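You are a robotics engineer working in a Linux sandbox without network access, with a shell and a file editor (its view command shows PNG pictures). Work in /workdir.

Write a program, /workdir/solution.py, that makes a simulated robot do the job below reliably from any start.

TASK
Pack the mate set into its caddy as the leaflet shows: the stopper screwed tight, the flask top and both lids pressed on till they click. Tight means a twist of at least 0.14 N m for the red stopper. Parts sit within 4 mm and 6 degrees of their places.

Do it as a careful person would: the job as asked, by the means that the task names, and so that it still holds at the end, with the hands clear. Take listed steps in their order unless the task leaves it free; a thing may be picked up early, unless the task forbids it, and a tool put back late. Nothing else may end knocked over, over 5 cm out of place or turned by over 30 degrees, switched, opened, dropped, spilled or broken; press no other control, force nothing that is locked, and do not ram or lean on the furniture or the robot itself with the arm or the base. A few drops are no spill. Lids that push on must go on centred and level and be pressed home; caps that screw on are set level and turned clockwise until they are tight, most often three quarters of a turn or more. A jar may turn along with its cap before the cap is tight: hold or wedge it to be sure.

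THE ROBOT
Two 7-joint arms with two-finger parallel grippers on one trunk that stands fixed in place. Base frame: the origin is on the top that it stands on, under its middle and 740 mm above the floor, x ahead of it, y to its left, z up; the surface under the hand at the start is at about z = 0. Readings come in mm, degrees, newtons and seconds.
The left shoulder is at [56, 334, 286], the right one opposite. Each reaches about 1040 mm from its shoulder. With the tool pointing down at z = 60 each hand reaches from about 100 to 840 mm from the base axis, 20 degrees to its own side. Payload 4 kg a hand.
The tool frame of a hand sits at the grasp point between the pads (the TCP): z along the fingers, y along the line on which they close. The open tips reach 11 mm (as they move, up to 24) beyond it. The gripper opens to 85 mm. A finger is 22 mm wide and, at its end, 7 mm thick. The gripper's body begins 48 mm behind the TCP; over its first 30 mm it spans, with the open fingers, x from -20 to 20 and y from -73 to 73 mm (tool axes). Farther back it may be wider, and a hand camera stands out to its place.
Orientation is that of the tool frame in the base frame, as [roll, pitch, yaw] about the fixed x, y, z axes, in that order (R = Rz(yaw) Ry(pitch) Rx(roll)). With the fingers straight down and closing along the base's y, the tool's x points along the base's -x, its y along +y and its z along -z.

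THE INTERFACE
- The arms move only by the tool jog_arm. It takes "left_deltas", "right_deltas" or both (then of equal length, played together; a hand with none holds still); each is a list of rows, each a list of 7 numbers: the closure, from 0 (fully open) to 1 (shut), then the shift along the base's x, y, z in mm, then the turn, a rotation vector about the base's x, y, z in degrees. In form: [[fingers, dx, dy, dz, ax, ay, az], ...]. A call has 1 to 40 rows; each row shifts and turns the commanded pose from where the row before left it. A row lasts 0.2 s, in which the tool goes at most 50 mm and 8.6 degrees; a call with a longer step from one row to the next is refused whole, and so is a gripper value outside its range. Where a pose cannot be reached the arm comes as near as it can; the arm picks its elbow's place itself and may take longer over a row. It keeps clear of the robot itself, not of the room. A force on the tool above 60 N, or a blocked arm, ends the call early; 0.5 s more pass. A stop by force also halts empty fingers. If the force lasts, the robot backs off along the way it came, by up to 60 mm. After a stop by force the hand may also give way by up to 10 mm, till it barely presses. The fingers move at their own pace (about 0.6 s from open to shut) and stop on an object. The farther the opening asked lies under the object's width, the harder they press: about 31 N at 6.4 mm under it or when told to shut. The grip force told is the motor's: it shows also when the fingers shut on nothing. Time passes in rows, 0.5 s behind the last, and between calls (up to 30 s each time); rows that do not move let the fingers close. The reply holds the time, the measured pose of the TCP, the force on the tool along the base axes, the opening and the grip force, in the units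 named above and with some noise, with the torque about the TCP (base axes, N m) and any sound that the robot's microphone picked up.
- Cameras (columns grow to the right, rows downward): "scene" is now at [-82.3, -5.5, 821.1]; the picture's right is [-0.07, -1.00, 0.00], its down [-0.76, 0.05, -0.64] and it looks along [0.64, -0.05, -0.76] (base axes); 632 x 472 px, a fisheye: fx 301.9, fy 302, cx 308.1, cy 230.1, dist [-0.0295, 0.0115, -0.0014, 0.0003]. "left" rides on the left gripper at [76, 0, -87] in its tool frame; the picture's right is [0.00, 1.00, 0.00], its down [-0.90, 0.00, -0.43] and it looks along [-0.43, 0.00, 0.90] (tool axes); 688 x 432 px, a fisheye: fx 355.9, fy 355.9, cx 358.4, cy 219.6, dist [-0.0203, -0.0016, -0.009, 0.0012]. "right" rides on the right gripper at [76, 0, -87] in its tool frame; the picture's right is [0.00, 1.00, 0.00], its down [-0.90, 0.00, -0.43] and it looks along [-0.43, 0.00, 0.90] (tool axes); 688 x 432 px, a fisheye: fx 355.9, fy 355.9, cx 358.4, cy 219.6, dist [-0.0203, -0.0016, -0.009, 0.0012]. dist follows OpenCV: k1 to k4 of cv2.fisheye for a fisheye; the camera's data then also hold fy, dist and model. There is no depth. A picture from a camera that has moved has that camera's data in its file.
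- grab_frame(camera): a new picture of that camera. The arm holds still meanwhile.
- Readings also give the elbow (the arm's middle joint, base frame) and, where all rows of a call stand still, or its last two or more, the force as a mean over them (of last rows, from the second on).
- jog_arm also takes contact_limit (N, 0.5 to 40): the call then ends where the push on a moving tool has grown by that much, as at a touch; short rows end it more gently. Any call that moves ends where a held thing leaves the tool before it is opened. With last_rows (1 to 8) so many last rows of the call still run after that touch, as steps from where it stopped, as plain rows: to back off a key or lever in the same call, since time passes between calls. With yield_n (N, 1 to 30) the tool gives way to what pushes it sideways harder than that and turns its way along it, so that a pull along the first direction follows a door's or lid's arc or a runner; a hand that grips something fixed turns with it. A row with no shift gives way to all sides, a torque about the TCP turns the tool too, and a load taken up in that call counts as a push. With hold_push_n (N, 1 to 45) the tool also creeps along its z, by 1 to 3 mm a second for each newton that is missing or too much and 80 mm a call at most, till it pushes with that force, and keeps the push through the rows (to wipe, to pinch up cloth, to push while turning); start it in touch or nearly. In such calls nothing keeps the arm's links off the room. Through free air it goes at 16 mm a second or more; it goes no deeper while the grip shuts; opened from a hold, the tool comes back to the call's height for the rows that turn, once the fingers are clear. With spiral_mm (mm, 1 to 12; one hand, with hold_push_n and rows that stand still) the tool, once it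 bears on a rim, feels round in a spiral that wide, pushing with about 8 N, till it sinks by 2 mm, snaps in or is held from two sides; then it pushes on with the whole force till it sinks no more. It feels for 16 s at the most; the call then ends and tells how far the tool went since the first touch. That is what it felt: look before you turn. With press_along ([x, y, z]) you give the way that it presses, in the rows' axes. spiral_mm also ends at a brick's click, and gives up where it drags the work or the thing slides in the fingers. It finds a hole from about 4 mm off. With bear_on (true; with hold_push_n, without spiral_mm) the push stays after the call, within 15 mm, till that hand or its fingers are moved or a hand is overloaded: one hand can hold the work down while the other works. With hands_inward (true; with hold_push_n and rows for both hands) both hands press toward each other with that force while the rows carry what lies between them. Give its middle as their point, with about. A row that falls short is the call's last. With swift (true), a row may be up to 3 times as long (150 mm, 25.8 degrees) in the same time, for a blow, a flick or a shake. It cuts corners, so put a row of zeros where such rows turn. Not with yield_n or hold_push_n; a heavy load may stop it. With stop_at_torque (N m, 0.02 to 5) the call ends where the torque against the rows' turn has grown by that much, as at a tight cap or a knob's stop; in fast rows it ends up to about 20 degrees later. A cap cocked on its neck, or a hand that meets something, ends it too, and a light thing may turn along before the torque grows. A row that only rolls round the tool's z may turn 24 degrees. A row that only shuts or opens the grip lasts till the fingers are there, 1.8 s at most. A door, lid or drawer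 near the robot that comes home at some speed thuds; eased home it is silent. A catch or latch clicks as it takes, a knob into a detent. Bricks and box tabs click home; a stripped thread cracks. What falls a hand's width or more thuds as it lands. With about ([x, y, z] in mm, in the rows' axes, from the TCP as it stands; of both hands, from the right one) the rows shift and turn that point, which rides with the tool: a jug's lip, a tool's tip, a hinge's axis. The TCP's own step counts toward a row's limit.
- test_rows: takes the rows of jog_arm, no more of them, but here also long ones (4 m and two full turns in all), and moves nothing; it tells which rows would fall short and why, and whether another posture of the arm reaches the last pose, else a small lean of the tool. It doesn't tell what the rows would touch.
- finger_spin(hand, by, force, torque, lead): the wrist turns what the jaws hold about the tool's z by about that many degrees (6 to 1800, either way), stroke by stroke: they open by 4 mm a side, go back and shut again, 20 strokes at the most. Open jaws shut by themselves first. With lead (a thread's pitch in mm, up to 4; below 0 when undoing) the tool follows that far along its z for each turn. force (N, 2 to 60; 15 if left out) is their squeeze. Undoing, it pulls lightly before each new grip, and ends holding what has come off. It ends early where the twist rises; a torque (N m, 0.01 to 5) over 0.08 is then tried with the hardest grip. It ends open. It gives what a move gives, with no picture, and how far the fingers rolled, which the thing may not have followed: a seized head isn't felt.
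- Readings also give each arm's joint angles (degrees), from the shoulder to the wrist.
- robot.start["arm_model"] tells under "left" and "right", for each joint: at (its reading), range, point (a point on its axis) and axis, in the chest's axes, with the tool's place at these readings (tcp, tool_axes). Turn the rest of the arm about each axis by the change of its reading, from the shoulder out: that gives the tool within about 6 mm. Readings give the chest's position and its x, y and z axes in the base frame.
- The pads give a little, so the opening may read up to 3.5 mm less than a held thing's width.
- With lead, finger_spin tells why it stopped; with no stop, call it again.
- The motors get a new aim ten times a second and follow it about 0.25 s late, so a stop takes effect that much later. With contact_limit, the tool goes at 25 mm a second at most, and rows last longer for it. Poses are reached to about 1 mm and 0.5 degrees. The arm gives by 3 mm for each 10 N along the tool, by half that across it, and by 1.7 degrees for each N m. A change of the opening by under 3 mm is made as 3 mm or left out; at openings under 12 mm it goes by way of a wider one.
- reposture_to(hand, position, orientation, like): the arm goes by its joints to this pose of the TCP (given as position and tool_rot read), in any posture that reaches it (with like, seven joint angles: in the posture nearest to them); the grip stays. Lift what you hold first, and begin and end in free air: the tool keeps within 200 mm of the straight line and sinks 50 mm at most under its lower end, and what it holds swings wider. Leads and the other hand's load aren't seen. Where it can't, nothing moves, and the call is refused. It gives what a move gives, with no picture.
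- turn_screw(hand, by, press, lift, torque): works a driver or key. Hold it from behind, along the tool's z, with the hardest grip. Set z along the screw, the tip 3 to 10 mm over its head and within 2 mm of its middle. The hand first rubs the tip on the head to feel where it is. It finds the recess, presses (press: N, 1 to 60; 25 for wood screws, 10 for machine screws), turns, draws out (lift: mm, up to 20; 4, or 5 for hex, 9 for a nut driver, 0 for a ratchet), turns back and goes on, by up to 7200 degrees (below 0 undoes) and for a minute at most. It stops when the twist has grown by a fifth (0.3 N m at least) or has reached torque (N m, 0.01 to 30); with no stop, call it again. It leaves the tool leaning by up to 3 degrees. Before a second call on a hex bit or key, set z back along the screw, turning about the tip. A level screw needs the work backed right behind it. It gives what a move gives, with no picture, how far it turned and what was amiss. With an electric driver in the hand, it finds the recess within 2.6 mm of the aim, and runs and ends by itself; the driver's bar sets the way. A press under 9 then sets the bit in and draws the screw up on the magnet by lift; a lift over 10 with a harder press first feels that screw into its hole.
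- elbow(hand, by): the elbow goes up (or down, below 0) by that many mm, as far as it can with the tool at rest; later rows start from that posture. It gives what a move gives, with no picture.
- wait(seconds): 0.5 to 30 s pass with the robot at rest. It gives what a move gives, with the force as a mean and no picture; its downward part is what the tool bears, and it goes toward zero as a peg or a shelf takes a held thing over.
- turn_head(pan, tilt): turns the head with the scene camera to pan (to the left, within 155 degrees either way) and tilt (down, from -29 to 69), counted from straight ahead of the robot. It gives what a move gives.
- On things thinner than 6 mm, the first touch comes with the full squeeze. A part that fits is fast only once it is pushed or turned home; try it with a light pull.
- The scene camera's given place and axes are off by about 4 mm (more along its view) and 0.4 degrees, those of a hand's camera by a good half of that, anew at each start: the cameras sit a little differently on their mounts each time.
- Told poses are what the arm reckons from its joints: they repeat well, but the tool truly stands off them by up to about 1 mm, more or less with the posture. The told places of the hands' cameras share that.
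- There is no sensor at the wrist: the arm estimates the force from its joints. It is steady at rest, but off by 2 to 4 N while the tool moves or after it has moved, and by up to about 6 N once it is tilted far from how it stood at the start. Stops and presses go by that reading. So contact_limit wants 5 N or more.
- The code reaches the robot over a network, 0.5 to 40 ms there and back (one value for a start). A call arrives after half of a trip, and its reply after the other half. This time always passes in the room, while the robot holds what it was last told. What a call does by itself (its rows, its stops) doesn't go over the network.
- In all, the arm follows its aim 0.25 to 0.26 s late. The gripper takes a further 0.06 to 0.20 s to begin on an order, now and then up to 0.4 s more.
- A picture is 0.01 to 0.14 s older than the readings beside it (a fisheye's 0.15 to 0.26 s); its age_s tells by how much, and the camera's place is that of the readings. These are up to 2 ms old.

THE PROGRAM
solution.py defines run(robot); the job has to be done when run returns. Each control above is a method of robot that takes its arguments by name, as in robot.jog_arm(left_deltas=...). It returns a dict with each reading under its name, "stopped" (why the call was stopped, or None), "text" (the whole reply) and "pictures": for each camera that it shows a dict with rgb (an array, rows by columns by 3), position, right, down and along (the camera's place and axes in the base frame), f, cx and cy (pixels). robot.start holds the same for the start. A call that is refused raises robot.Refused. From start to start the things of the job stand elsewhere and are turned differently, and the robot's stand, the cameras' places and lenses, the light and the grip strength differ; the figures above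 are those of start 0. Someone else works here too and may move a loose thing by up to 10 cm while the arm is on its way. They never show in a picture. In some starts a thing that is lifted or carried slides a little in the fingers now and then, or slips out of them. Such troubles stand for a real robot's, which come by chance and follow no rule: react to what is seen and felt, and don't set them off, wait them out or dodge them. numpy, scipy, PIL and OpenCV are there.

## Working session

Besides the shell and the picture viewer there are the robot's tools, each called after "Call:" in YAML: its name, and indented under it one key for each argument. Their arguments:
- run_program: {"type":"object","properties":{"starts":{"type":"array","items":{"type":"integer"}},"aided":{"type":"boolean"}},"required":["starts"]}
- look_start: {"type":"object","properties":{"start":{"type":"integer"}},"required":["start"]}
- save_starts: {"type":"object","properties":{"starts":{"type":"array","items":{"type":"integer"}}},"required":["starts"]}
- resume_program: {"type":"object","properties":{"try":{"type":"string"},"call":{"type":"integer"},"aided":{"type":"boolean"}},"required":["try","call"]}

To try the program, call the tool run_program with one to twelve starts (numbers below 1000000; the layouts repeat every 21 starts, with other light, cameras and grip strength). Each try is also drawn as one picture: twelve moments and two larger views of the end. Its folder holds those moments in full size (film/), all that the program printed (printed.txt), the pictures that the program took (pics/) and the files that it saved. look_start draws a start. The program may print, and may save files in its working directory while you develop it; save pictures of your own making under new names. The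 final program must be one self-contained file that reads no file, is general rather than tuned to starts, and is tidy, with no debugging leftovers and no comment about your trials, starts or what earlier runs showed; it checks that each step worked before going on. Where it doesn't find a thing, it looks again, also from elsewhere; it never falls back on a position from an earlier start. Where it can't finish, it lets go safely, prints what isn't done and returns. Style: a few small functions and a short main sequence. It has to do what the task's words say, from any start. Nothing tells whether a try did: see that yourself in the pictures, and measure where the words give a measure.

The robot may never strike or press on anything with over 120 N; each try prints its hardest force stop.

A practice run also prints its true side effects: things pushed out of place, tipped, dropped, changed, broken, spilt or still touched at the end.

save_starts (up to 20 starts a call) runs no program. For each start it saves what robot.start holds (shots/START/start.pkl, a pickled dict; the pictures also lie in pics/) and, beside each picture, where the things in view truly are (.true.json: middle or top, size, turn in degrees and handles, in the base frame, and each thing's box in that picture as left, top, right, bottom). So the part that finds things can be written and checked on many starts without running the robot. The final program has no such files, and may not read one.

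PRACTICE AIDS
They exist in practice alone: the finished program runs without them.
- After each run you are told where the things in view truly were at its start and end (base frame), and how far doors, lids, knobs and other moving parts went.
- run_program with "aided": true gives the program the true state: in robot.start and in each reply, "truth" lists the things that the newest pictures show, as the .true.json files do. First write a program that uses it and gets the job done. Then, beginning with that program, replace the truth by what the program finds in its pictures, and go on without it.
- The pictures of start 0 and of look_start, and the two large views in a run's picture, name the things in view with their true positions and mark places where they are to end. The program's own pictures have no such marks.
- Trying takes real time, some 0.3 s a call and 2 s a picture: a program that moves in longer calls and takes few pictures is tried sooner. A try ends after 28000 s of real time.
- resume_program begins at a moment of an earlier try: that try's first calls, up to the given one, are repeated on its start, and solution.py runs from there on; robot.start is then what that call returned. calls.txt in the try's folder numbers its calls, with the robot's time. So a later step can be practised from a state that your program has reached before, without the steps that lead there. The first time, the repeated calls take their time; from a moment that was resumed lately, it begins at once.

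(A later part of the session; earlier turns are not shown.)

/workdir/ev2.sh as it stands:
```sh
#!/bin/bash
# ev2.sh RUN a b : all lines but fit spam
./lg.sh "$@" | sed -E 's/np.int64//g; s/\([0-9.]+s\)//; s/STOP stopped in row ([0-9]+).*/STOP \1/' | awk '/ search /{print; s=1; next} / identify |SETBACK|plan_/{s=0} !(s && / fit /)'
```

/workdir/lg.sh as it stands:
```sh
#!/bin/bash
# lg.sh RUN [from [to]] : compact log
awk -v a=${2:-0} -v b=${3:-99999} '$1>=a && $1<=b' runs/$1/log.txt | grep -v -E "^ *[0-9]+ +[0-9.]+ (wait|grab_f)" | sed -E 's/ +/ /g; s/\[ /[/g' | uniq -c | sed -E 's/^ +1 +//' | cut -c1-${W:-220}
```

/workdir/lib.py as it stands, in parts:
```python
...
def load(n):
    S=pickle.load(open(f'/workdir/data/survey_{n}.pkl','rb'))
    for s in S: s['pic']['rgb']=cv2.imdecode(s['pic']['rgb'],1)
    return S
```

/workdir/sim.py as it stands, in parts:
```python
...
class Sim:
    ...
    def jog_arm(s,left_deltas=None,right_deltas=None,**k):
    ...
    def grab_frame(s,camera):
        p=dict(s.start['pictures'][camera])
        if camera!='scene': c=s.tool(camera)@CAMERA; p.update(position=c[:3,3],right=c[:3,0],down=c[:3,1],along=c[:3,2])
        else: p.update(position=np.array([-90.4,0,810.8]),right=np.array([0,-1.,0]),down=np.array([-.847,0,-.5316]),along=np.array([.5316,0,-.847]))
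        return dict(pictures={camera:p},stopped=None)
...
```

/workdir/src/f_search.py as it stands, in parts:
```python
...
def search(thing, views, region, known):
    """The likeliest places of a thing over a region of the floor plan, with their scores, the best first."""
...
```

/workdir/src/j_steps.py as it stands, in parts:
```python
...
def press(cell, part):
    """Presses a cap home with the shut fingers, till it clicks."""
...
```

```bash
cd /workdir; ./ev2.sh 031_start80 398 412 | cut -c1-170; echo; ./ev2.sh 031_start84 380 394 | cut -c1-170; echo; grep -h "HEARD" keep/0[23]*/log.txt runs/03*/log.txt 2>/dev/null| sed -E 's/ +/ /g' | awk '{print $4, $NF}' | sed -E 's/^.*(pack>press|lower>feel|lower|let_go>fingers|let_go>slide|line_up>slide)/\1/' | sort | uniq -c | sort -rn | head -20; ls keep/030_start63
```

```text
398 840.6 repost carry>go>travel>hop l p[506.2 149.2 209.7] F[1. -0.6 0.4] w15.5 q[21 35 -1 76 -1 78 -5]
399 841.9 jog_ar put>insert>line_up>slide l p[505.6 150. 174.9] F[-1.2 0.3 1.4] w15.5
401 842.9 measure_grip white lid share 0.78 grip [4.4 0. 41.2] was [4.3 0. 41.6] tilted 0.3 [502.8 150.6 147.5] T1 err[-0.2 -0.4 -0.5] t2 
401 842.9 fit caddy v1 share 0.95 [495.4 184.6 22.7] T0 err[0.4 -0.4 -0.3] t0 
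401 842.9 fit white tin v1 share 0.89 [504. 150.1 56.1] T1 err[1. 0.1 1.1] t0 
402 844.5 jog_ar put>insert>line_up>slide l p[505.4 149.5 148. ] F[0.6 1. 0.7] w15.5
404 845.6 measure_grip white lid share 0.82 grip [4.4 0. 41.2] was [4.3 0. 41.6] tilted 0.6 [503.2 150.3 120.8] T1 err[0.2 -0.7 -0.2] t3 
404 845.6 fit caddy v2 share 0.92 [495.5 184.6 22.9] T0 err[0.5 -0.4 -0.1] t0 
404 845.6 fit white tin v2 share 0.92 [504.5 150. 56.5] T1 err[1.5 -0. 1.5] t0 
405 847.2 jog_ar put>insert>line_up>slide l p[505.6 149.6 143.2] F[0.6 1.3 1.4] w15.5
406 848.9 jog_ar put>insert>lower>feel l p[505.9 149.2 129.6] F[0.7 -0.3 3.9] w15.5 STOP 5
407 850.2 jog_ar put>insert>let_go>fingers l p[505.9 149.2 129.5] F[0.9 -0.5 2.5] w27.1
408 852.2 jog_ar put>insert>let_go>slide l p[516.9 145.9 203.1] F[-0.7 0.3 1.6] w27.1
410 853.2 fit caddy v1 share 0.95 [495.3 185. 22.4] T0 err[0.3 -0. -0.6] t0 
410 853.2 seen_at_seat white lid True True [503.8 150.4 102.4] T0 err[0.8 0.4 0.4] t0 like 0.53 off [0.1 0.4 -1.2] 
411 855.1 jog_ar pack>press>fingers l p[516.9 145.9 202.7] F[-0.7 0.2 1.6] w0.0
412 856.7 repost press>go>travel>hop l p[503.7 150.1 201.7] F[1.1 -0.5 0.2] w0.0 q[22 28 0 89 0 62 8]

380 945.5 repost carry>go>travel>hop l p[532.9 95.7 304.9] F[1.6 -1.9 0.4] w15.6 q[38 34 -2 65 23 88 73]
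381 947.8 jog_ar put>insert>line_up>slide l p[533.3 96.3 189.1] F[0. -0.5 0.3] w15.6
383 948.9 measure_grip green lid share 0.82 grip [10.1 0.3 42.7] was [10. 0.2 42.9] tilted 0.5 [536.3 102.8 160. ] T1 err[0.3 1.8 -1. ] t2 
383 948.9 fit caddy v1 share 1.00 [538. 64.3 22.7] T0 err[1. 0.3 -0.3] t0 
383 948.9 fit green tin v1 share 0.90 [536.3 101.8 61.7] T1 err[0.3 0.8 -0.3] t0 
384 950.5 jog_ar put>insert>line_up>slide l p[533.7 95.3 162.6] F[0. 0. 1.1] w15.6
386 951.5 measure_grip green lid share 0.82 grip [10.1 0.3 42.9] was [10. 0.2 42.9] tilted 0.3 [536.4 102. 133.4] T1 err[0.4 1. -0.6] t2 
386 951.5 fit caddy v2 share 0.97 [537.9 64. 22.8] T0 err[0.9 0. -0.2] t0 
386 951.5 fit green tin v2 share 0.91 [536.2 101.6 62.3] T1 err[0.2 0.6 0.3] t0 
387 953.1 jog_ar put>insert>line_up>slide l p[533.8 95.3 158.7] F[0.4 -0.4 0.9] w15.6
388 954.9 jog_ar put>insert>lower>feel l p[534.2 95.7 143.8] F[0.9 -0.5 3.4] w15.6 STOP 5
389 956.2 jog_ar put>insert>let_go>fingers l p[534.2 95.8 143.7] F[1. -0.6 2.1] w27.1
390 958.2 jog_ar put>insert>let_go>slide l p[521.3 69.3 212.9] F[1.2 -1.5 -0.2] w27.6
392 959.2 fit caddy v1 share 0.98 [538. 64.1 22.5] T0 err[1. 0.1 -0.5] t0 
392 959.2 seen_at_seat green lid True True [536.6 101.8 116.5] T1 err[0.6 0.8 -0.5] t0 like 0.58 off [0.4 0.1 -0.5] 
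393 961.1 jog_ar pack>press>fingers l p[521.3 69.3 212.7] F[1.2 -1.6 -0.2] w0.0
394 963.0 repost press>go>travel>hop l p[537.2 101.5 216.1] F[0.7 -0.1 0.7] w0.0 q[24 34 -2 76 1 70 64]

     63 pack>press snap
      3 pack>press>feel snap
      2 carry>go>travel>hop thud
      1 lower>feel snap
      1 let_go>fingers thud
000_left.png
000_right.png
000_scene.png
009_scene.png
012_left.png
017_left.png
022_left.png
027_left.png
035_left.png
043_left.png
047_left.png
052_left.png
057_left.png
062_right.png
067_right.png
076_left.png
079_left.png
084_left.png
093_right.png
097_right.png
103_right.png
112_left.png
119_left.png
123_left.png
130_left.png
135_left.png
139_left.png
145_left.png
153_right.png
158_right.png
163_right.png
170_right.png
177_right.png
180_right.png
186_right.png
191_right.png
199_left.png
220_left.png
224_left.png
228_left.png
235_left.png
240_left.png
243_left.png
249_left.png
266_left.png
269_left.png
273_left.png
286_left.png
293_left.png
301_left.png
307_left.png
312_left.png
324_right.png
328_right.png
334_right.png
340_right.png
343_right.png
352_right.png
356_right.png
361_right.png
368_right.png
371_right.png
382_left.png
387_left.png
392_left.png
398_left.png
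403_left.png
415_right.png
419_right.png
424_right.png
431_right.png
437_right.png
440_right.png
446_right.png
451_right.png
457_right.png
465_right.png
471_right.png
476_right.png
479_right.png
485_right.png
492_left.png
496_left.png
500_left.png
506_left.png
515_left.png
518_left.png
525_left.png
540_left.png
544_left.png
548_left.png
554_left.png
559_left.png
562_left.png
569_left.png
583_left.png
587_left.png
591_left.png
597_left.png
602_left.png
605_left.png
612_left.png
616_left.png
622_left.png
626_left.png
632_left.png
637_left.png
640_left.png
646_left.png
650_left.png
654_left.png
658_left.png
664_left.png
669_left.png
672_left.png
678_left.png
```

```bash
cd /workdir; grep -E "feel.*HEARD snap" runs/0[23]*/log.txt keep/*/log.txt 2>/dev/null | sed -E 's/ +/ /g' | cut -c1-330 | sort -u; python - <<'E'
import pickle
for r,ii in (('031_start80',(414,418)),('031_start84',(396,443))):
    s,c=pickle.load(open(f'runs/{r}/calls.pkl','rb'))
    for i in ii:
        print(r,i,c[i-1][2]['text'][:700].replace('\n',' | '),'\n')
E
```

```text
runs/025_start14/log.txt: 363 700.1 jog_ar pack>press>feel l p[503.8 274.1 140.2] F[ 0.1 -1.3 1.5] w0.0 STOP stopped in row 5 (left hand): the force on the tool changed by as much as was asked; the commanded pose now lies on the row's line, as far along as the tool got HEARD snap
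runs/030_start65/log.txt: 415 919.0 jog_ar pack>press>feel l p[499.4 270.8 155.5] F[-2.7 -0.4 2.4] w0.0 STOP stopped in row 5 (left hand): the force on the tool changed by as much as was asked; the commanded pose now lies on the row's line, as far along as the tool got HEARD snap
runs/030_start74/log.txt: 446 979.7 jog_ar put>insert>lower>feel l p[568.6 124.9 128. ] F[ 1.3 -1. -1.2] w15.7 STOP stopped in row 5 (left hand): the force on the tool changed by as much as was asked; the commanded pose now lies on the row's line, as far along as the tool got HEARD snap
runs/031_start80/log.txt: 414 859.8 jog_ar pack>press>feel l p[504.6 150.2 140.3] F[ 1.7 -0.2 2.1] w0.0 STOP stopped in row 5 (left hand): the force on the tool changed by as much as was asked; the commanded pose now lies on the row's line, as far along as the tool got HEARD snap
runs/031_start84/log.txt: 396 966.1 jog_ar pack>press>feel l p[535.8 101.7 155.2] F[ 1.2 -0.8 1.7] w0.0 STOP stopped in row 5 (left hand): the force on the tool changed by as much as was asked; the commanded pose now lies on the row's line, as far along as the tool got HEARD snap
031_start80 414 clock: 859.8 | left_position: [504.6, 150.2, 140.3] | left_tool_rot: [-180.0, 0.0, -29.8] | left_wrist_force: [1.7, -0.2, 2.1] | left_torque: [0.0, 0.24, 0.09] | left_width: 0.0 | left_grasp_force: 34.8 | left_joint angles: [21.9, 32.9, 0.0, 94.1, 0.0, 53.0, 8.0] | left_elbow: [274.1, 249.8, 639.0] | right_position: [226.1, -615.1, 372.7] | right_tool_rot: [-171.6, -5.1, -119.6] | right_wrist_force: [2.0, 0.5, -0.4] | right_torque: [-0.04, 0.46, -0.39] | right_width: 27.1 | right_grasp_force: 0.1 | right_joint angles: [-54.5, -5.1, 4.8, 100.1, 0.7, 75.2, -60.1] | right_elbow: [34.1, -303.1, 704.8] | left joints allow a turn about the tool's z of: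 [220.0, -240.0] | chest position: [-0.1, -0.1, 285.9] | chest axes: [[1.0, 0.0, 0.0 

031_start80 418 clock: 865.1 | left_position: [504.9, 149.4, 139.8] | left_tool_rot: [-179.9, -0.4, -29.9] | left_wrist_force: [-6.1, 1.9, 30.2] | left_mean force: [-6.11, 2.02, 30.19] | left_torque: [0.1, 0.35, 0.1] | left_width: 0.0 | left_grasp_force: 34.9 | left_joint angles: [21.9, 32.8, -0.1, 94.4, 0.0, 52.4, 7.9] | left_elbow: [274.0, 250.0, 639.1] | right_position: [226.0, -615.1, 372.7] | right_tool_rot: [-171.6, -5.1, -119.6] | right_wrist_force: [2.1, 0.7, -0.3] | right_mean force: [1.97, 0.59, -0.44] | right_torque: [-0.07, 0.48, -0.4] | right_width: 27.1 | right_grasp_force: 0.0 | right_joint angles: [-54.5, -5.1, 4.8, 100.1, 0.7, 75.2, -60.1] | right_elbow: [34.1, -303.1, 704.8] | left joints allow a turn about the tool's z of: [2 

031_start84 396 clock: 966.1 | left_position: [535.8, 101.7, 155.2] | left_tool_rot: [-179.8, -0.2, -90.1] | left_wrist_force: [1.2, -0.8, 1.7] | left_torque: [0.01, 0.04, 0.34] | left_width: 0.0 | left_grasp_force: 21.9 | left_joint angles: [23.8, 37.2, -2.7, 82.8, 1.8, 59.8, 63.3] | left_elbow: [294.1, 232.1, 620.9] | right_position: [226.3, -615.1, 372.5] | right_tool_rot: [178.0, -9.8, -48.6] | right_wrist_force: [0.0, 0.3, -1.6] | right_torque: [-0.37, 0.01, -0.13] | right_width: 68.8 | right_grasp_force: 0.1 | right_joint angles: [-55.9, -5.1, 3.6, 100.1, 0.5, 75.0, 10.6] | right_elbow: [35.0, -302.0, 705.1] | left joints allow a turn about the tool's z of: [150.0, -280.0] | chest position: [-0.2, -0.1, 285.7] | chest axes: [[1.0, 0.0, 0. 

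031_start84 443 clock: 1030.5 | left_position: [564.7, 40.6, 139.0] | left_tool_rot: [179.4, -0.4, 30.0] | left_wrist_force: [-3.2, 2.0, 22.7] | left_mean force: [-3.18, 2.09, 21.93] | left_torque: [0.06, 0.06, 0.11] | left_width: 0.0 | left_grasp_force: 22.1 | left_joint angles: [30.0, 44.6, 0.5, 71.3, -0.4, 63.5, -59.5] | left_elbow: [318.9, 187.2, 585.9] | right_position: [226.2, -615.1, 372.6] | right_tool_rot: [178.0, -9.8, -48.6] | right_wrist_force: [0.1, 0.3, -1.7] | right_mean force: [0.12, 0.34, -1.6] | right_torque: [-0.36, 0.01, -0.14] | right_width: 68.8 | right_grasp_force: 0.1 | right_joint angles: [-55.8, -5.1, 3.7, 100.1, 0.5, 75.0, 10.6] | right_elbow: [35.0, -303.0, 704.8] | left joints allow a turn about the tool's z of: [27 
```

```bash
cd /workdir; cat > t_snap.py <<'E'
import re,glob,os
for d in sorted(glob.glob('runs/0[23]*')):
    f=d+'/log.txt'
    if not os.path.exists(f): continue
    o=[]; cur=None
    for l in open(f):
        m=re.search(r'jog_ar pack>press(\S*) \w p\[\s*\S+\s+\S+\s+([\d.]+)\s*\] F\[\s*\S+\s+\S+\s+(-?[\d.]+)',l)
        if not m: continue
        if 'feel' in m[1]: cur=dict(z0=float(m[2]),F=None,z=0,mx=0,prev=0); o.append(cur)
        if cur and ('feel' in m[1] or m[1]==''):
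            cur['z']=float(m[2]); cur['mx']=float(m[3])
            if 'HEARD snap' in l: cur['F']=(round(cur['prev']),round(float(m[3])))
            cur['prev']=float(m[3])
    if o: print(d[5:],'  '.join(f"{c['z0']:.1f}-{c['z0']-c['z']:.1f} {c['F']}" for c in o))
E
python t_snap.py | tail -62
```

```text
020_start1 230.7-1.2 (19, 25)  154.9-0.9 (18, 23)  140.5-0.9 (25, 30)
020_start13 230.0-1.2 (12, 18)  155.1-1.3 (15, 19)  140.2-1.1 (12, 17)
020_start2 230.4-1.4 (16, 23)
020_start3 230.3-1.1 (22, 26)
020_start4 230.3-1.4 (18, 24)
025_start11 230.1-1.2 (21, 26)  155.0-1.2 (18, 23)  140.1-1.2 (19, 22)
025_start12 230.3-1.0 (8, 13)  155.3-1.0 (12, 20)  140.6-1.5 (10, 17)
025_start14 230.1-1.2 (13, 18)  155.0-1.2 (14, 19)  140.2-0.0 (0, 2)
025_start16 230.0-0.8 (17, 22)  155.1-1.0 (15, 21)  140.3-1.0 (21, 25)
025_start17 229.9-1.2 (22, 26)  155.1-1.3 (22, 27)  139.7-0.9 (21, 26)
025_start18 230.0-1.0 (13, 17)  155.1-0.8 (13, 18)  140.2-0.9 (26, 31)
025_start5 230.1-1.2 (17, 21)  154.9-1.1 (19, 24)  140.0-0.9 (12, 18)
025_start6 230.1-1.3 (15, 19)  155.3-1.0 (23, 29)  140.3-1.4 (19, 24)
025_start7 229.6-1.3 (12, 16)  154.7-1.3 (12, 17)  140.0-1.3 (22, 27)
025_start8 229.5-1.2 (12, 17)  154.7-1.1 (19, 24)  139.4-1.0 (22, 28)
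026_start10 230.4-1.3 (17, 21)  155.5-1.3 (10, 13)  140.1-0.8 (16, 21)
026_start19 230.6-1.1 (19, 25)  155.4-1.1 (14, 20)  140.4-1.5 (23, 27)
026_start21 229.9-1.1 (22, 28)  155.0-1.2 (16, 19)  140.0-1.1 (11, 17)
026_start23 230.8-1.4 (17, 23)  155.4-0.9 (15, 22)  140.7-1.0 (9, 15)
026_start24 229.8-1.1 (14, 18)  154.9-1.0 (13, 18)  139.9-1.4 (14, 18)
026_start25 230.2-1.4 (16, 22)  155.8-1.5 (20, 28)  140.6-1.0 (15, 21)
026_start30 230.8-1.2 (21, 26)  155.8-1.4 (12, 18)  140.7-1.2 (6, 11)
026_start31 230.5-1.2 (16, 22)  155.9-1.0 (14, 18)  140.6-1.1 (21, 26)
026_start34 230.1-1.1 (12, 19)  155.3-0.9 (19, 24)  140.4-1.1 (22, 28)
026_start40 230.2-1.1 (7, 11)  155.1-1.1 (20, 27)  140.4-1.2 (16, 22)
027_start19 230.5-1.3 (19, 24)  155.4-1.4 (14, 20)  140.5-1.3 (21, 27)
027_start22 230.2-1.1 (10, 14)  155.5-1.2 (21, 24)  141.0-0.9 (14, 18)
027_start24 229.6-0.9 (15, 18)  154.9-1.1 (14, 16)  139.8-1.2 (14, 18)
027_start30 230.8-1.2 (21, 26)  155.7-1.1 (12, 17)  140.9-1.4 (13, 18)
027_start34 230.2-1.4 (14, 19)  155.2-1.2 (20, 25)  140.3-1.1 (24, 27)
027_start36 229.2-1.0 (15, 18)  155.2-1.2 (12, 18)  140.1-0.8 (14, 19)
027_start42 230.4-1.1 (6, 12)  155.5-1.0 (14, 20)  140.4-1.2 (11, 16)
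027_start44 230.5-1.3 (17, 23)
027_start46 230.3-1.4 (16, 22)  155.3-1.0 (14, 20)  140.3-1.6 (8, 13)
027_start51 230.1-1.2 (11, 16)  155.2-1.3 (15, 20)  140.2-1.1 (6, 12)
027_start6 230.3-1.0 (17, 22)  155.4-1.2 (23, 27)  140.4-1.3 (20, 24)
030_start63 230.4-1.2 (12, 18)  155.4-1.2 (13, 19)  140.3-1.1 (11, 16)
030_start64 230.7-1.4 (12, 17)  155.3-1.1 (21, 24)  140.9-1.1 (14, 18)
030_start65 230.6-1.3 (17, 24)  155.5-0.1 (0, 2)  140.4-1.1 (24, 29)
030_start66 229.3-1.0 (16, 20)  154.3-1.4 (17, 22)  139.4-1.1 (12, 18)
030_start67 230.5-1.2 (16, 22)  155.1-1.3 (18, 25)  140.0-1.2 (19, 25)
030_start68 230.3-1.1 (17, 21)  155.2-1.2 (18, 23)  140.0-0.8 (19, 24)
030_start70 230.4-1.1 (14, 18)  155.5-1.3 (18, 22)  140.6-1.4 (20, 26)
030_start71 230.1-1.1 (17, 21)  155.0-1.4 (12, 18)  139.8-1.1 (8, 14)
030_start72 230.5-1.3 (12, 16)  155.2-1.1 (19, 24)  140.5-1.5 (21, 27)
030_start73 230.1-1.2 (18, 22)  155.1-1.2 (6, 11)  140.2-1.3 (18, 23)
030_start74 230.0-1.1 (15, 20)  154.9-1.2 (13, 19)  138.8--0.3 None
031_start75 232.1-1.1 (19, 22)  155.4-0.9 (22, 26)  140.5-0.8 (13, 17)
031_start76 230.4-1.2 (15, 21)  155.5-1.4 (19, 25)  140.4-0.9 (23, 28)
031_start77 230.4-0.8 (15, 20)  155.4-0.9 (7, 11)  140.3-1.1 (16, 21)
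031_start78 229.6-1.4 (10, 15)  155.0-1.2 (12, 16)  139.9-1.2 (20, 26)
031_start79 230.3-1.1 (13, 20)  155.4-1.3 (19, 24)  140.3-1.3 (17, 24)
031_start80 230.0-1.1 (15, 20)  155.2-1.3 (16, 22)  140.3-0.5 (0, 2)
031_start81 229.6-1.0 (12, 17)  154.6-1.2 (13, 18)  139.6-1.1 (12, 17)
031_start82 230.3-1.4 (22, 27)  155.1-1.0 (14, 21)  140.3-1.5 (23, 28)
031_start84 230.2-1.0 (13, 20)  155.2--0.1 (0, 2)  140.2-1.1 (18, 23)
031_start90 230.1-1.1 (10, 14)
031_start94 230.9-1.1 (10, 15)  156.1-1.2 (17, 20)  140.9-1.2 (5, 7)
031_start95 229.8-1.2 (15, 20)  154.8-1.0 (14, 20)  139.7-1.0 (19, 24)
```

```bash
cd /workdir; grep -n -E "^ *40[0-3]" runs/031_start84/calls.txt | cut -c1-160; cat > solution.py <<'E'
import numpy as np
def run(robot):
    def jog(c,dz,n=1,**k):
        r=robot.jog_arm(left_deltas=[[c,0,0,dz/n,0,0,0]]*n+([] if k else [[c,0,0,0,0,0,0]]*3),**k)
        print(c,dz,r['left_position'],r['left_wrist_force'],r['left_width'],r.get('heard')); return r
    def tell():
        r=robot.grab_frame(camera='left')
        print([(t['name'],t['centre'],t.get('tilt')) for t in r['truth'] if 'green' in t['name']])
    r=jog(1,0); tell()
    jog(1,160-r['left_position'][2],6)
    jog(1,-10,10,contact_limit=8)
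    for _ in range(11):
        r=jog(1,-3)
        if r['left_wrist_force'][2]>48: break
    r=jog(1,50,5); tell()
    r=jog(0.65,0)
    jog(0.65,144-r['left_position'][2],8); jog(1,0); jog(1,15,8); tell(); jog(1,-15,8); jog(0.65,0); jog(0.65,50,5); tell()
E
```

```text
400:400 971.5 s jog_arm
401:401 972.8 s jog_arm
402:402 974.4 s jog_arm
403:403 977.1 s jog_arm
```

Call:
resume_program:
  try: "031_start84"
  call: 402
  aided: true

```text
start 84: the program ran to its end; ended at 1012 s after 25 calls; force stops 0; side effects: none; picture: runs/032_start84/film.png
truly, at the start (base frame, mm): mate caddy middle [537.0, 64.0, 23.0], turned -70.0 degrees; blue flask middle [185.0, -81.0, 91.0], turned -81.0 degrees; green yerba tin middle [733.0, 330.0, 58.0], turned 45.0 degrees; white sugar tin middle [824.0, 487.0, 22.0], turned -47.0 degrees; small gourd middle [350.0, -20.0, 47.0], turned -38.0 degrees; metal straw middle [654.0, 378.0, 92.0], turned 45.0 degrees; straw brush middle [696.0, 417.0, 83.0], turned 45.0 degrees; red stopper middle [394.0, -231.0, 18.0], turned 47.0 degrees; flask top middle [414.0, -82.0, 35.0], turned -56.0 degrees; green tin lid middle [863.0, 337.0, 22.0], turned 170.0 degrees; white tin lid middle [663.0, 174.0, 14.0], turned 131.0 degrees; flask board middle [316.0, -90.0, 4.0], turned 42.0 degrees; mate set leaflet middle [342.0, 342.0, 133.0], turned 54.0 degrees
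truly, at the end (base frame, mm): mate caddy middle [538.0, 64.0, 23.0], turned -70.0 degrees; blue flask middle [507.0, 167.0, 95.0], turned -24.0 degrees; green yerba tin middle [537.0, 101.0, 62.0], turned -160.0 degrees; white sugar tin middle [563.0, 41.0, 55.0], turned -11.0 degrees; small gourd middle [350.0, -20.0, 47.0], turned -38.0 degrees; metal straw middle [654.0, 378.0, 92.0], turned 45.0 degrees; straw brush middle [696.0, 417.0, 83.0], turned 45.0 degrees; flask top middle [507.0, 167.0, 179.0], turned -17.0 degrees; green tin lid middle [538.0, 101.0, 117.0], turned -108.0 degrees; white tin lid middle [663.0, 174.0, 14.0], turned 131.0 degrees; mate set leaflet middle [342.0, 342.0, 133.0], turned 54.0 degrees; flask board middle [316.0, -90.0, 4.0], turned 42.0 degrees; tin board middle [735.0, 339.0, 19.0], turned 45.0 degrees
1 0 [536.1, 102.5, 211.5] [0.9, -0.8, 0.5] 0.0 None
[('green yerba tin', [537.0, 101.0, 62.0], 0), ('green tin lid', [537.0, 101.0, 117.0], 0)]
1 -51.5 [535.5, 102.6, 160.0] [-0.4, 0.3, 2.1] 0.0 None
1 -10 [536.2, 102.0, 155.3] [-0.3, 0.0, 3.1] 0.0 None
1 -3 [536.5, 101.9, 155.3] [-1.3, 0.4, 7.4] 0.0 None
1 -3 [536.6, 101.8, 155.3] [-1.8, 1.1, 11.8] 0.0 None
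1 -3 [536.7, 101.9, 155.1] [-3.1, 2.1, 16.9] 0.0 None
1 -3 [537.0, 101.9, 155.1] [-4.7, 2.9, 21.9] 0.0 None
1 -3 [537.2, 101.8, 155.2] [-6.4, 3.4, 26.9] 0.0 None
1 -3 [537.3, 101.8, 155.1] [-7.8, 4.2, 31.9] 0.0 None
1 -3 [537.2, 101.9, 155.0] [-8.0, 3.7, 35.9] 0.0 None
1 -3 [537.2, 101.9, 155.0] [-9.2, 4.2, 40.9] 0.0 None
1 -3 [537.3, 101.8, 155.0] [-10.6, 5.0, 45.8] 0.0 None
1 -3 [537.6, 101.7, 155.0] [-12.1, 5.7, 50.8] 0.0 None
1 50 [535.8, 102.6, 174.9] [0.0, 0.4, 0.1] 0.0 None
[('green yerba tin', [537.0, 101.0, 62.0], 0), ('green tin lid', [538.0, 101.0, 117.0], 0)]
0.65 0 [535.8, 102.6, 174.9] [0.0, 0.4, 0.2] 30.0 None
0.65 -30.900000000000006 [536.3, 102.7, 143.8] [0.1, -0.1, 0.1] 30.0 None
1 0 [536.3, 102.7, 143.9] [0.2, -0.3, 0.4] 16.1 None
1 15 [535.6, 102.6, 159.1] [0.0, 0.3, -1.2] 16.1 None
[('green yerba tin', [536.0, 101.0, 77.0], 1), ('green tin lid', [535.0, 101.0, 133.0], 1)]
1 -15 [535.9, 102.5, 144.5] [-1.1, 0.4, 0.1] 16.1 None
0.65 0 [536.0, 102.5, 144.5] [-1.1, 0.4, 1.3] 29.5 None
0.65 50 [535.6, 102.5, 194.2] [-1.6, 0.2, -0.2] 29.5 None
[('green yerba tin', [537.0, 101.0, 62.0], 0), ('green tin lid', [538.0, 101.0, 117.0], 0)]
```

```bash
cd /workdir; cat src/f_search.py | sed -n 1,130p; grep -n "TABLE\b" src/*.py | head; cat bench.py | sed -n 12,80p
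```

```text
# ---------------------------------------------------------------- searching

PITCH, TABLE = 6.0, (670, 400, 1)
FLOOR_PLAN = np.stack(np.meshgrid(np.arange(-240, 1200, PITCH), np.arange(-1100, 1100, PITCH), [0.0]), -1)[:, :, 0]


def paint_plan(paint, region, heights, views):
    """For each cell in a region of the floor plan, the share of the views that show a paint so high over it."""
    points, plan = (FLOOR_PLAN + np.multiply.outer(heights, UP))[region], np.zeros(region.shape)
    total, count = 0.0, 0.4
    for view in views:
        share, free = view.look_up(layer(paint), view.project(points))
        weight = free * np.minimum(1, 500 / norm(view.local(points))) ** 2
        total, count = total + share * weight, count + weight
    plan[region] = total / count
    return plan


def cells_at(points):
    """The columns and rows of the floor plan under points."""
    cells = np.round((points - FLOOR_PLAN[0, 0])[..., :2] / PITCH).astype(np.int32)
    return np.clip(cells, 0, np.array(FLOOR_PLAN.shape[1::-1]) - 1)


def inset(cells):
    """How far each cell of the floor plan lies inside a patch of cells."""
    return cv2.distanceTransform(np.uint8(cells), cv2.DIST_L2, 3).clip(0, 100) * PITCH


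def relief(things):
    """For each cell of the floor plan, the top of what a part could rest on there."""
    tops = np.full(FLOOR_PLAN.shape[:2], BOARD)
    hulls = [thing.hull() for thing in things if thing.plain or thing.packed]
    for hull in sorted(hulls, key=lambda hull: hull[:, 2].max()):
        cv2.fillConvexPoly(tops, cv2.convexHull(cells_at(hull)), hull[:, 2].max())
    return tops


def find_cloth(region, views):
    """The cloth is the one blue patch that is over twice as wide as the flask."""
    for view in views:
        view.mask([])
    plans = [paint_plan("blue", region, height, views) for height in (10, 65)]
    low, high = (np.uint8(plan > 0.55 * cv2.blur(plans[0], (13, 13)).max()) for plan in plans)
    near = inset(inset(cv2.medianBlur(low, 3)) < 58) < 105
    return Cloth(FLOOR_PLAN[near & (low > 0)], FLOOR_PLAN[near & (high > 0)])


def find_table(view):
    """The table's top as a box: the one of its size that covers most of its paint."""
    view.mask([])
    plan = paint_plan("table", np.ones(FLOOR_PLAN.shape[:2], bool), 0, [view])[::2, ::2] > 0.15
    offsets = np.stack(np.meshgrid(*[np.arange(-66, 67) * 2 * PITCH] * 2, [0]), -1)[:, :, 0]
    fits = []
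    for heading in range(0, 180, 2):
        shape = Solid(turn(2, heading), TABLE).distance(offsets) < 0
        cover = cv2.filter2D(plan * 1.0, -1, shape / shape.sum(), borderType=cv2.BORDER_CONSTANT)
        fits.append((cover.max(), heading, FLOOR_PLAN[::2, ::2].reshape(-1, 3)[cover.argmax()]))
    _, heading, middle = max(fits)
    return Solid(pose(middle) @ turn(2, heading), TABLE)


def evidence(thing, places, views):
    """How well edges and paints bear out a thing at each of the places (0 to 1)."""
    total, count = np.zeros((2, len(places))), np.full(len(places), 0.5)
    keys = apply(places, [thing.key])[:, 0]
    for view in views:
        seen = view.look_up(0, view.project(keys))[1] | (not isinstance(thing, Part)) > 0
        if not seen.any():
            continue
        to_camera = np.linalg.inv(view.place) @ places[seen]
        facing, points, tangents, spots, paints, beside = thing.patterns(np.linalg.inv(to_camera)[:, :3, 3])
        pixels, ahead, spots, beside = (view.pixels(apply(to_camera @ facing, some))
                                        for some in (points, points + tangents, spots, beside))
        normals = np.arctan2(ahead[..., 0] - pixels[..., 0], pixels[..., 1] - ahead[..., 1])
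        looks = [view.look_up(np.round(normals * 8 / np.pi).astype(int) % 8, pixels), view.look_up(paints, spots),
                 view.look_up(layer(thing.paint), beside)]
        inside, outside = (found.sum(1) / (free.sum(1) + 0.5) for found, free in looks[1:])
        met, free = (some.reshape(len(some), 6, -1).sum(2) for some in looks[0])
        edges = (np.sqrt(met * free).sum(1) / (free.sum(1) + 0.5)) ** 2
        weight = (looks[0][1].mean(1) * np.minimum(1, 500 / norm(view.local(keys[seen])))) ** 2
        total[:, seen] += weight * np.array([edges, inside - 0.7 * outside])
        count[seen] += weight
    edges, paint = total / count
    return np.sqrt((edges + 0.05) * np.maximum(paint + 0.3, 0.01) / 1.365)


def distinct(thing, places, scores, count, apart):
    """The best of the places, leaving out those that are like a better one."""
    ends = apply(places, [thing.key, (0, 0, 0), UP * thing.height, (100 * (not isinstance(thing, Part)), 0, 0)])
    left, kept = scores + 1e-6, []
    while len(kept) < count and left.max() > 0:
        kept.append(left.argmax())
        left[norm(ends - ends[kept[-1]]).max(1) < apart] = 0
    return places[kept], scores[kept]


def score(thing, places, views, tops):
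    """The evidence for places, weighed by how likely it is that the thing rests there."""
    columns, rows = cells_at(apply(places, [UP * thing.height / 2])[:, 0]).T
    found = np.concatenate([evidence(thing, some, views) for some in np.array_split(places, 1 + len(places) // 1500)])
    return found * thing.likelihood(places, cv2.dilate(tops, np.ones((9, 9)))[rows, columns])


def search(thing, views, region, known):
    """The likeliest places of a thing over a region of the floor plan, with their scores, the best first."""
    dice, guesses, tops = np.random.default_rng(0), [], relief(known if isinstance(thing, Part) else [])
    for view in views:
        view.mask([other for other in known if not thing.thin or other.thin or isinstance(other, Leaflet)])
    for stances in thing.stances():
        keys, stride = apply(stances, [thing.key])[:, 0], 1 + int(thing.radius / 40)
        in_hole = thing.thin and len(stances) == 1
        rise = (tops - BOARD) * (not in_hole)
        plan = paint_plan(thing.paint, region, keys[0, 2] + rise, views)
        plan = cv2.GaussianBlur(plan, (0, 0), thing.radius / PITCH / 2.5)[::stride, ::stride].ravel()
        cells = (FLOOR_PLAN + np.multiply.outer(rise, UP))[::stride, ::stride].reshape(-1, 3)
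        best = np.argsort(-plan)[:min(thing.guesses // len(stances), 1500, 1 + (plan > 0.35 * plan.max()).sum())]
        guesses.append(shifted(stances, cells[best, None] - keys * (1, 1, 0)).reshape(-1, 4, 4))
    places = np.concatenate(guesses + [[thing.place]] * (thing.place is not None))
    places, scores = distinct(thing, places, score(thing, places, views, tops), 24, max(10, thing.radius / 2))
    stir = np.array([3, 3, 2.5, *[min(6, 400 / thing.height)] * 3] if isinstance(thing, Part) else [8, 8, 0, 0, 0, 3])
    for size in (1.5, 1.5, 1, 1, 0.7, 0.7, 0.5, 0.3):
        stirs = nudge(dice.normal(0, size, (len(places), 14, 6)) * stir)
        tries = about(apply(places, [thing.key]), stirs) @ places[:, None]
        tries[:, 0] = places
        scores = score(thing, tries.reshape(-1, 4, 4), views, tops).reshape(len(places), -1)
        places, scores = tries[np.arange(len(places)), scores.argmax(1)], scores.max(1)
    return distinct(thing, places, scores, 4, max(25, thing.radius))
src/f_search.py:5:PITCH, TABLE = 6.0, (670, 400, 1)
src/f_search.py:58:        shape = Solid(turn(2, heading), TABLE).distance(offsets) < 0
src/f_search.py:62:    return Solid(pose(middle) @ turn(2, heading), TABLE)
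        for s in S:
            p=s['pic']; c.reply=s['reply']; v=View(p,pose(p['position'],np.c_[p['right'],p['down'],p['along']]),c.robot_balls()); v.side=s['cam']; V.append(v)
        W=pickle.load(open(f'data/world_{n}.pkl','rb')); c.table=Solid(W['table'],TABLE); c.bare=W['bare']; c.clutter=[Solid(p,h) for p,h in W['clutter']]
        for t in (c.leaflet,c.caddy,*c.parts.values()): t.place=W['places'][t.name]
        T=S[-1]['truth']; T={k:T[v] for k,v in NAMES.items()}; V.sort(key=lambda v:v.side!='scene')
    else:
        R=Run(n); c=R.cell(); V=R.views(0,R.surveyed); T=R.truth(R.surveyed)
    balance(c,V); return c,V,T
SETS=[str(n) for n in range(16)]+sorted(os.listdir('/workdir/keep'))
```

```bash
cd /workdir; export OMP_NUM_THREADS=1 OPENBLAS_NUM_THREADS=1; cat t_drops.py; python t_drops.py 2>&1 | cut -c1-200 | tail -40
```

```text
exec(open('bench.py').read())
for name in sorted(os.listdir('keep')):
    R=Run(name)
    for i,l in R.events(r'SETBACK'):
        m=re.search(r'the (.*) slipped',l)
        if not m: continue
        part=m[1]; j=next((j for j,l in R.events(rf'plan_move {part}') if j>i),None)
        st=[l for l in R.log if re.match(rf' *{i} +[\d.]+ (jog|rep)',l)]
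        if not st: st=[l for l in R.log if re.match(rf' *{i-1} +[\d.]+ (jog|rep)',l)]
        side='left' if ' l p' in st[0] else 'right'
        a=R.truth(i)[part]; b=R.truth(j or 9999)[part]; cad=R.truth(i)['caddy']
        print(name[4:],i,part,st[0].split()[3][-30:],'hand',np.round(R.reply(i)[side+'_position']),'was',a['centre'],'now',b['centre'],'t',b['tilt'],'d caddy',round(norm(np.array(b['centre'])-cad['centre'])))
start4 343 green lid insert>carry>go>travel hand [511. 263. 164.] was [562.0, 402.0, 69.0] now [482.0, 209.0, 25.0] t 7 d caddy 229
start4 377 green lid move>insert>line_up>slide hand [402. -25. 191.] was [482.0, 208.0, 75.0] now [398.0, -24.0, 117.0] t 0 d caddy 102
start10 102 flask pack>move>pick>slide hand [912. -45.  82.] was [922.0, -41.0, 29.0] now [945.0, -41.0, 29.0] t 90 d caddy 412
start14 215 white tin pack>move>pick>slide hand [428. 694. 129.] was [428.0, 698.0, 51.0] now [431.0, 701.0, 51.0] t 0 d caddy 424
start18 336 green lid pack>move>pick>slide hand [875. 351.  97.] was [883.0, 352.0, 20.0] now [921.0, 384.0, 14.0] t 0 d caddy 435
start8 364 gourd pack>move>pick>slide hand [456.  72. 134.] was [456.0, 73.0, 47.0] now [458.0, 73.0, 47.0] t 0 d caddy 209
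start10 293 green tin carry>go>travel>hop hand [462. 251. 175.] was [417.0, 259.0, 100.0] now [420.0, 115.0, 26.0] t 90 d caddy 202
start10 411 white lid pack>move>pick>slide hand [398.  74.  87.] was [397.0, 74.0, 14.0] now [391.0, 69.0, 14.0] t 0 d caddy 248
start31 147 stopper carry>go>travel>hop hand [831. 188. 124.] was [869.0, 153.0, 73.0] now [864.0, 189.0, 23.0] t 0 d caddy 258
start36 99 flask pack>move>pick>slide hand [ 224. -321.   85.] was [212.0, -320.0, 29.0] now [213.0, -320.0, 29.0] t 90 d caddy 366
start36 199 stopper carry>go>travel>hop hand [ 339. -143.  193.] was [280.0, -215.0, 67.0] now [217.0, -392.0, 18.0] t 93 d caddy 422
start40 506 brush pack>move>pick>slide hand [211.  82. 193.] was [209.0, 79.0, 83.0] now [210.0, 80.0, 83.0] t 5 d caddy 347
start31 120 flask carry>go>travel>hop hand [829. -79. 174.] was [832.0, -65.0, 79.0] now [1007.0, -37.0, 29.0] t 90 d caddy 462
start36 131 flask pack>move>pick>slide hand [ 218. -349.   92.] was [234.0, -354.0, 33.0] now [202.0, -437.0, 29.0] t 90 d caddy 468
start44 270 green tin pack>move>pick>slide hand [290. 179. 153.] was [287.0, 183.0, 58.0] now [296.0, 180.0, 58.0] t 0 d caddy 234
start44 339 green lid carry>go>travel>hop hand [331. 256. 194.] was [240.0, 271.0, 72.0] now [-276.0, 1198.0, -726.0] t 180 d caddy 1454
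start64 227 white tin pack>move>pick>slide hand [504. 147. 130.] was [503.0, 148.0, 51.0] now [503.0, 146.0, 51.0] t 0 d caddy 337
start65 131 stopper carry>go>travel>hop hand [736. 254. 116.] was [741.0, 252.0, 72.0] now [613.0, 382.0, 18.0] t 93 d caddy 171
start65 285 white tin carry>go>travel>hop hand [ 79. 144. 168.] was [76.0, 186.0, 72.0] now [88.0, 198.0, 22.0] t 90 d caddy 434
start76 320 green lid carry>go>travel>hop hand [812. 287. 125.] was [856.0, 356.0, 72.0] now [829.0, 307.0, 22.0] t 0 d caddy 354
start90 101 flask pack>move>pick>slide hand [ 684. -703.   88.] was [685.0, -704.0, 29.0] now [671.0, -707.0, 29.0] t 90 d caddy 495
start90 141 flask carry>go>travel>hop hand [ 665. -661.  142.] was [671.0, -708.0, 78.0] now [692.0, -692.0, 29.0] t 90 d caddy 483
start90 359 green tin put>insert>line_up>slide hand [ 638. -185.  249.] was [639.0, -185.0, 84.0] now [656.0, -189.0, 70.0] t 114 d caddy 68
start94 331 green lid carry>go>travel>hop hand [222. 238. 119.] was [139.0, 252.0, 71.0] now [204.0, 239.0, 22.0] t 0 d caddy 405
start94 437 white lid carry>go>travel>hop hand [521.  97. 164.] was [405.0, 81.0, 64.0] now [520.0, 89.0, 14.0] t 0 d caddy 135
```

```bash
cd /workdir; cat ds.py | sed -n 1,70p; sed -n 95,164p src/e_vision.py
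```

```text
# recorded runs as data: Run(name).views(a,b) for calls a..b
exec(open('/workdir/lib.py').read())
import re,os,copy
class _R:
    Refused=Exception
class Run:
    def __init__(s,name):
        s.name=name; s.start,s.C=pickle.load(open(f'/workdir/runs/{name}/calls.pkl','rb')); s.log=open(f'/workdir/runs/{name}/log.txt').read().split('\n')
        s.files=[f for f in sorted(glob.glob(f'/workdir/keep/{name}/*.png'),key=lambda f:int(os.path.basename(f).split('_')[0])) if '/000_' not in f]
        s.ctx={}; s.mounts=[]
        for l in s.log:
            m=re.match(r' *(\d+) +[\d.]+ grab_f (\S*) (\w+)',l)
            if m: s.ctx[int(m[1])]=m[2]; side=m[3]
            m=re.match(r' *(\d+) .*identify caddy.*mount \[([^]]*)\] (\[[^]]*\])',l)
            if m: s.mounts.append((int(m[1]),side,pose(np.array(m[2].split(),float),Rotation.from_rotvec(eval(m[3]),degrees=True).as_matrix())))
        s.pics=list(s.ctx); s.surveyed=next((int(l.split()[0]) for l in s.log if re.match(r' *\d+ +[\d.]+ +survey ',l)),None)
    def events(s,pat): return [(int(l.split()[0]),l) for l in s.log if re.search(pat,l)]
    def reply(s,i): return next(r for n,k,r in s.C[:i][::-1] if isinstance(r,dict) and 'clock' in r)
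    def truth(s,i):
        T={t['name']:t for t in s.start.get('truth',[])}
        for n,k,r in s.C[:i]:
            if n=='grab_frame': T.update({t['name']:t for t in r.get('truth',[])})
        return {k:T[v] for k,v in NAMES.items() if v in T}
    def cell(s,i=None,world=True):
        r=_R(); r.start=s.start; c=Cell(r)
        if i: c.reply=s.reply(i)
        if world:
            W=pickle.load(open(f'/workdir/runs/{s.name}/world.pkl','rb')); c.table=Solid(W['table'],TABLE); c.bare=W['bare']; c.clutter=[Solid(p,h) for p,h in W['clutter']]
            T=s.truth(max(i or 0,s.surveyed))
            for t in (c.leaflet,c.caddy,*c.parts.values()):
                t.place=W['places'].get(t.name); u=T.get(t.name)
                if u and not isinstance(t,Part): t.place=pose(np.array(u['centre'])*(1,1,0))@turn(2,u['yaw'])
                elif u and (u['tilt']<4 or t.place is None or norm(t.middle-u['centre'])>20): t.place=pose(np.array(u['centre'])-UP*t.height/2)
        return c
    def view(s,i,calibrated=False):
        n,k,r=s.C[i-1]; side=k['camera']; p=dict(r['pictures'][side]); p['rgb']=cv2.imread(s.files[p['rgb']])[...,::-1].copy()
        c=s.cell(i,False); axes=Rotation.from_matrix(np.c_[p['right'],p['down'],p['along']]).as_matrix()
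        if side=='scene': v=View(p,pose(p['position'],axes),c.robot_balls())
        else:
            tool=pose(c.reply[side+'_position'],axes@CAMERA[:3,:3].T); mount=CAMERA
            for j,sd,m in s.mounts:
                if sd==side and (j<i or calibrated): mount=mount@m
            v=View(p,tool@mount,c.robot_balls(),tool)
        v.call,v.side=i,side; return v
    def views(s,a,b,**k): return [s.view(i,**k) for i in s.pics if a<=i<=b]
def draw(v,items=(),scale=1,label=None):
    im=cv2.resize(v.rgb,None,fx=scale,fy=scale,interpolation=cv2.INTER_CUBIC if scale>1 else cv2.INTER_AREA)
    for th,place,col in items:
        pts=apply(place,th.outline(apply(np.linalg.inv(place),[v.place[:3,3]])[0])[0]); pts=pts[v.local(pts)[:,2]>0]
        for x,y in ((v.project(pts)+.5)*scale).astype(int):
            if 0<=x<im.shape[1] and 0<=y<im.shape[0]: im[y,x]=col
    cv2.putText(im,str(label or v.call),(4,14),0,.5,(255,255,0),1); return im
if __name__=='__main__':
    R=Run(sys.argv[1]); V=R.views(int(sys.argv[2]),int(sys.argv[3])); sc=float(sys.argv[4]) if len(sys.argv)>4 else .5
    save('a',tile([draw(v,scale=sc) for v in V],max(1,int(2.1/sc))))
            if (local[:, 2] > 0).sum() > 2:
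                cv2.fillConvexPoly(cover, cv2.convexHull(self.pixels(local[local[:, 2] > 0]).astype(np.int32)), 1)
            painted = not thing.plain or cv2.dilate(self.maps[layer(thing.paint)], np.ones((5, 5))) > 100
            self.free[(cover > 0) & painted] = 0
        self.free[[0, -1]] = self.free[:, [0, -1]] = 0

    def look_up(self, layers, pixels):
        """What the maps hold at pixels (0 to 1), and whether the sight is free there."""
        columns, rows = np.moveaxis(np.clip(pixels + 0.5, 0, np.array(self.free.shape[::-1]) - 1).astype(int), -1, 0)
        free = self.free[rows, columns]
        return self.maps[layers, rows, columns] * free / 255, free

    def sample(self, image, pixels):
        flat = pixels.reshape(len(pixels), -1, 2).astype(np.float32)
        found = cv2.remap(image, flat, None, cv2.INTER_LINEAR, borderMode=cv2.BORDER_REPLICATE)
        return found.reshape(pixels.shape[:-1] + image.shape[2:])

    def edges_across(self, pixels, normals, reach):
        """The offsets along each normal at which there is an edge, and how sure each is (0 to 1)."""
        steps = np.arange(-reach - 1, reach + 1.1, 0.5)
        lines = pixels[:, None, None] + normals[:, None, None] * steps[:, None, None]
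        lines = lines + (normals[:, ::-1] * (1, -1))[:, None, None] * np.array([-1.3, 0, 1.3])[:, None]
        colours = self.sample(self.lab, lines).mean(2)
        slope = norm(colours[:, 2:] - colours[:, :-2]) / self.grain
        before, at, after = slope[:, :-2], slope[:, 1:-1], slope[:, 2:]
        peak = (at >= before) & (at > after)
        offsets = steps[2:-2] + 0.25 * np.where(peak, (before - after) / np.minimum(before - 2 * at + after, -1e-6), 0)
        strong = np.maximum(at - 1.2, 0)
        return offsets, peak * strong / (strong + 2.5)


def nudge(amounts):
    """The pose for a small shift (mm) and turn (degrees)."""
    return pose(amounts[..., :3]) @ turn(0, amounts[..., 3]) @ turn(1, amounts[..., 4]) @ turn(2, amounts[..., 5])


def fit(thing, place, views, give, solids=(), frame=None, mount_give=0.0):
    """Moves a thing's outline onto the edges in the views.

    give: how far it may shift and turn along the axes of frame (else the base's, at its middle);
    mount_give: the same for the camera. Gives the pose, the share of the outline that is met in the worst view,
    and the camera's correction.
    """
    frame = pose(apply(place, [UP * thing.height / 2])[0]) if frame is None else frame
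    scale, inner = np.r_[give, np.zeros(6) + mount_give], np.linalg.inv(frame) @ place
    state, probes = np.zeros(12), np.r_[np.zeros((1, 12)), np.eye(12) * 0.01]
    widest = max(1.3 * max(give[:3]) * view.focal[0] / norm(view.local(frame[:3, 3])) for view in views)
    for blur in np.geomspace(np.clip(widest, 6, 20), 0.65, 14):
        amounts = (state + probes) * scale
        places, mounts = frame @ nudge(amounts[:, :6]) @ inner, nudge(amounts[:, 6:])
        rows, misses, weights, shares = [np.eye(12)], [-state], [np.ones(12)], []
        for view in views:
            to_camera = np.linalg.inv(view.place @ mounts) @ places
            points, tangents = thing.outline(np.linalg.inv(to_camera[0])[:3, 3])
            seen = view.sees(apply(places[0], points), solids)
            if seen.sum() < 20:
                continue
            pixels = view.pixels(apply(to_camera, points[seen]))
            along = view.pixels(apply(to_camera[0], (points + tangents)[seen])) - pixels[0]
            normals, length = unit(along[:, ::-1] * (1, -1)), np.minimum(norm(along), 1.0)
            offsets, sure = view.edges_across(pixels[0], normals, int(2.5 * blur + 1))
            pull = sure * np.exp(-0.5 * (offsets / blur) ** 2)
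            pick = np.arange(len(pull)), pull.argmax(1)
            rows.append(((pixels[1:] - pixels[0]) * normals).sum(-1).T / 0.01)
            misses.append(offsets[pick])
            weights.append(pull[pick] * length / (2 * blur) ** 2)
            shares.append(np.average(np.minimum(2 * pull[pick], 1), weights=length))
        rows, misses, weights = np.vstack(rows), np.concatenate(misses), np.concatenate(weights)
        state += np.linalg.solve(rows.T * weights @ rows, rows.T @ (weights * misses))
    return frame @ nudge(state[:6] * scale[:6]) @ inner, min(shares, default=0.0), nudge(state[6:] * scale[6:])
```

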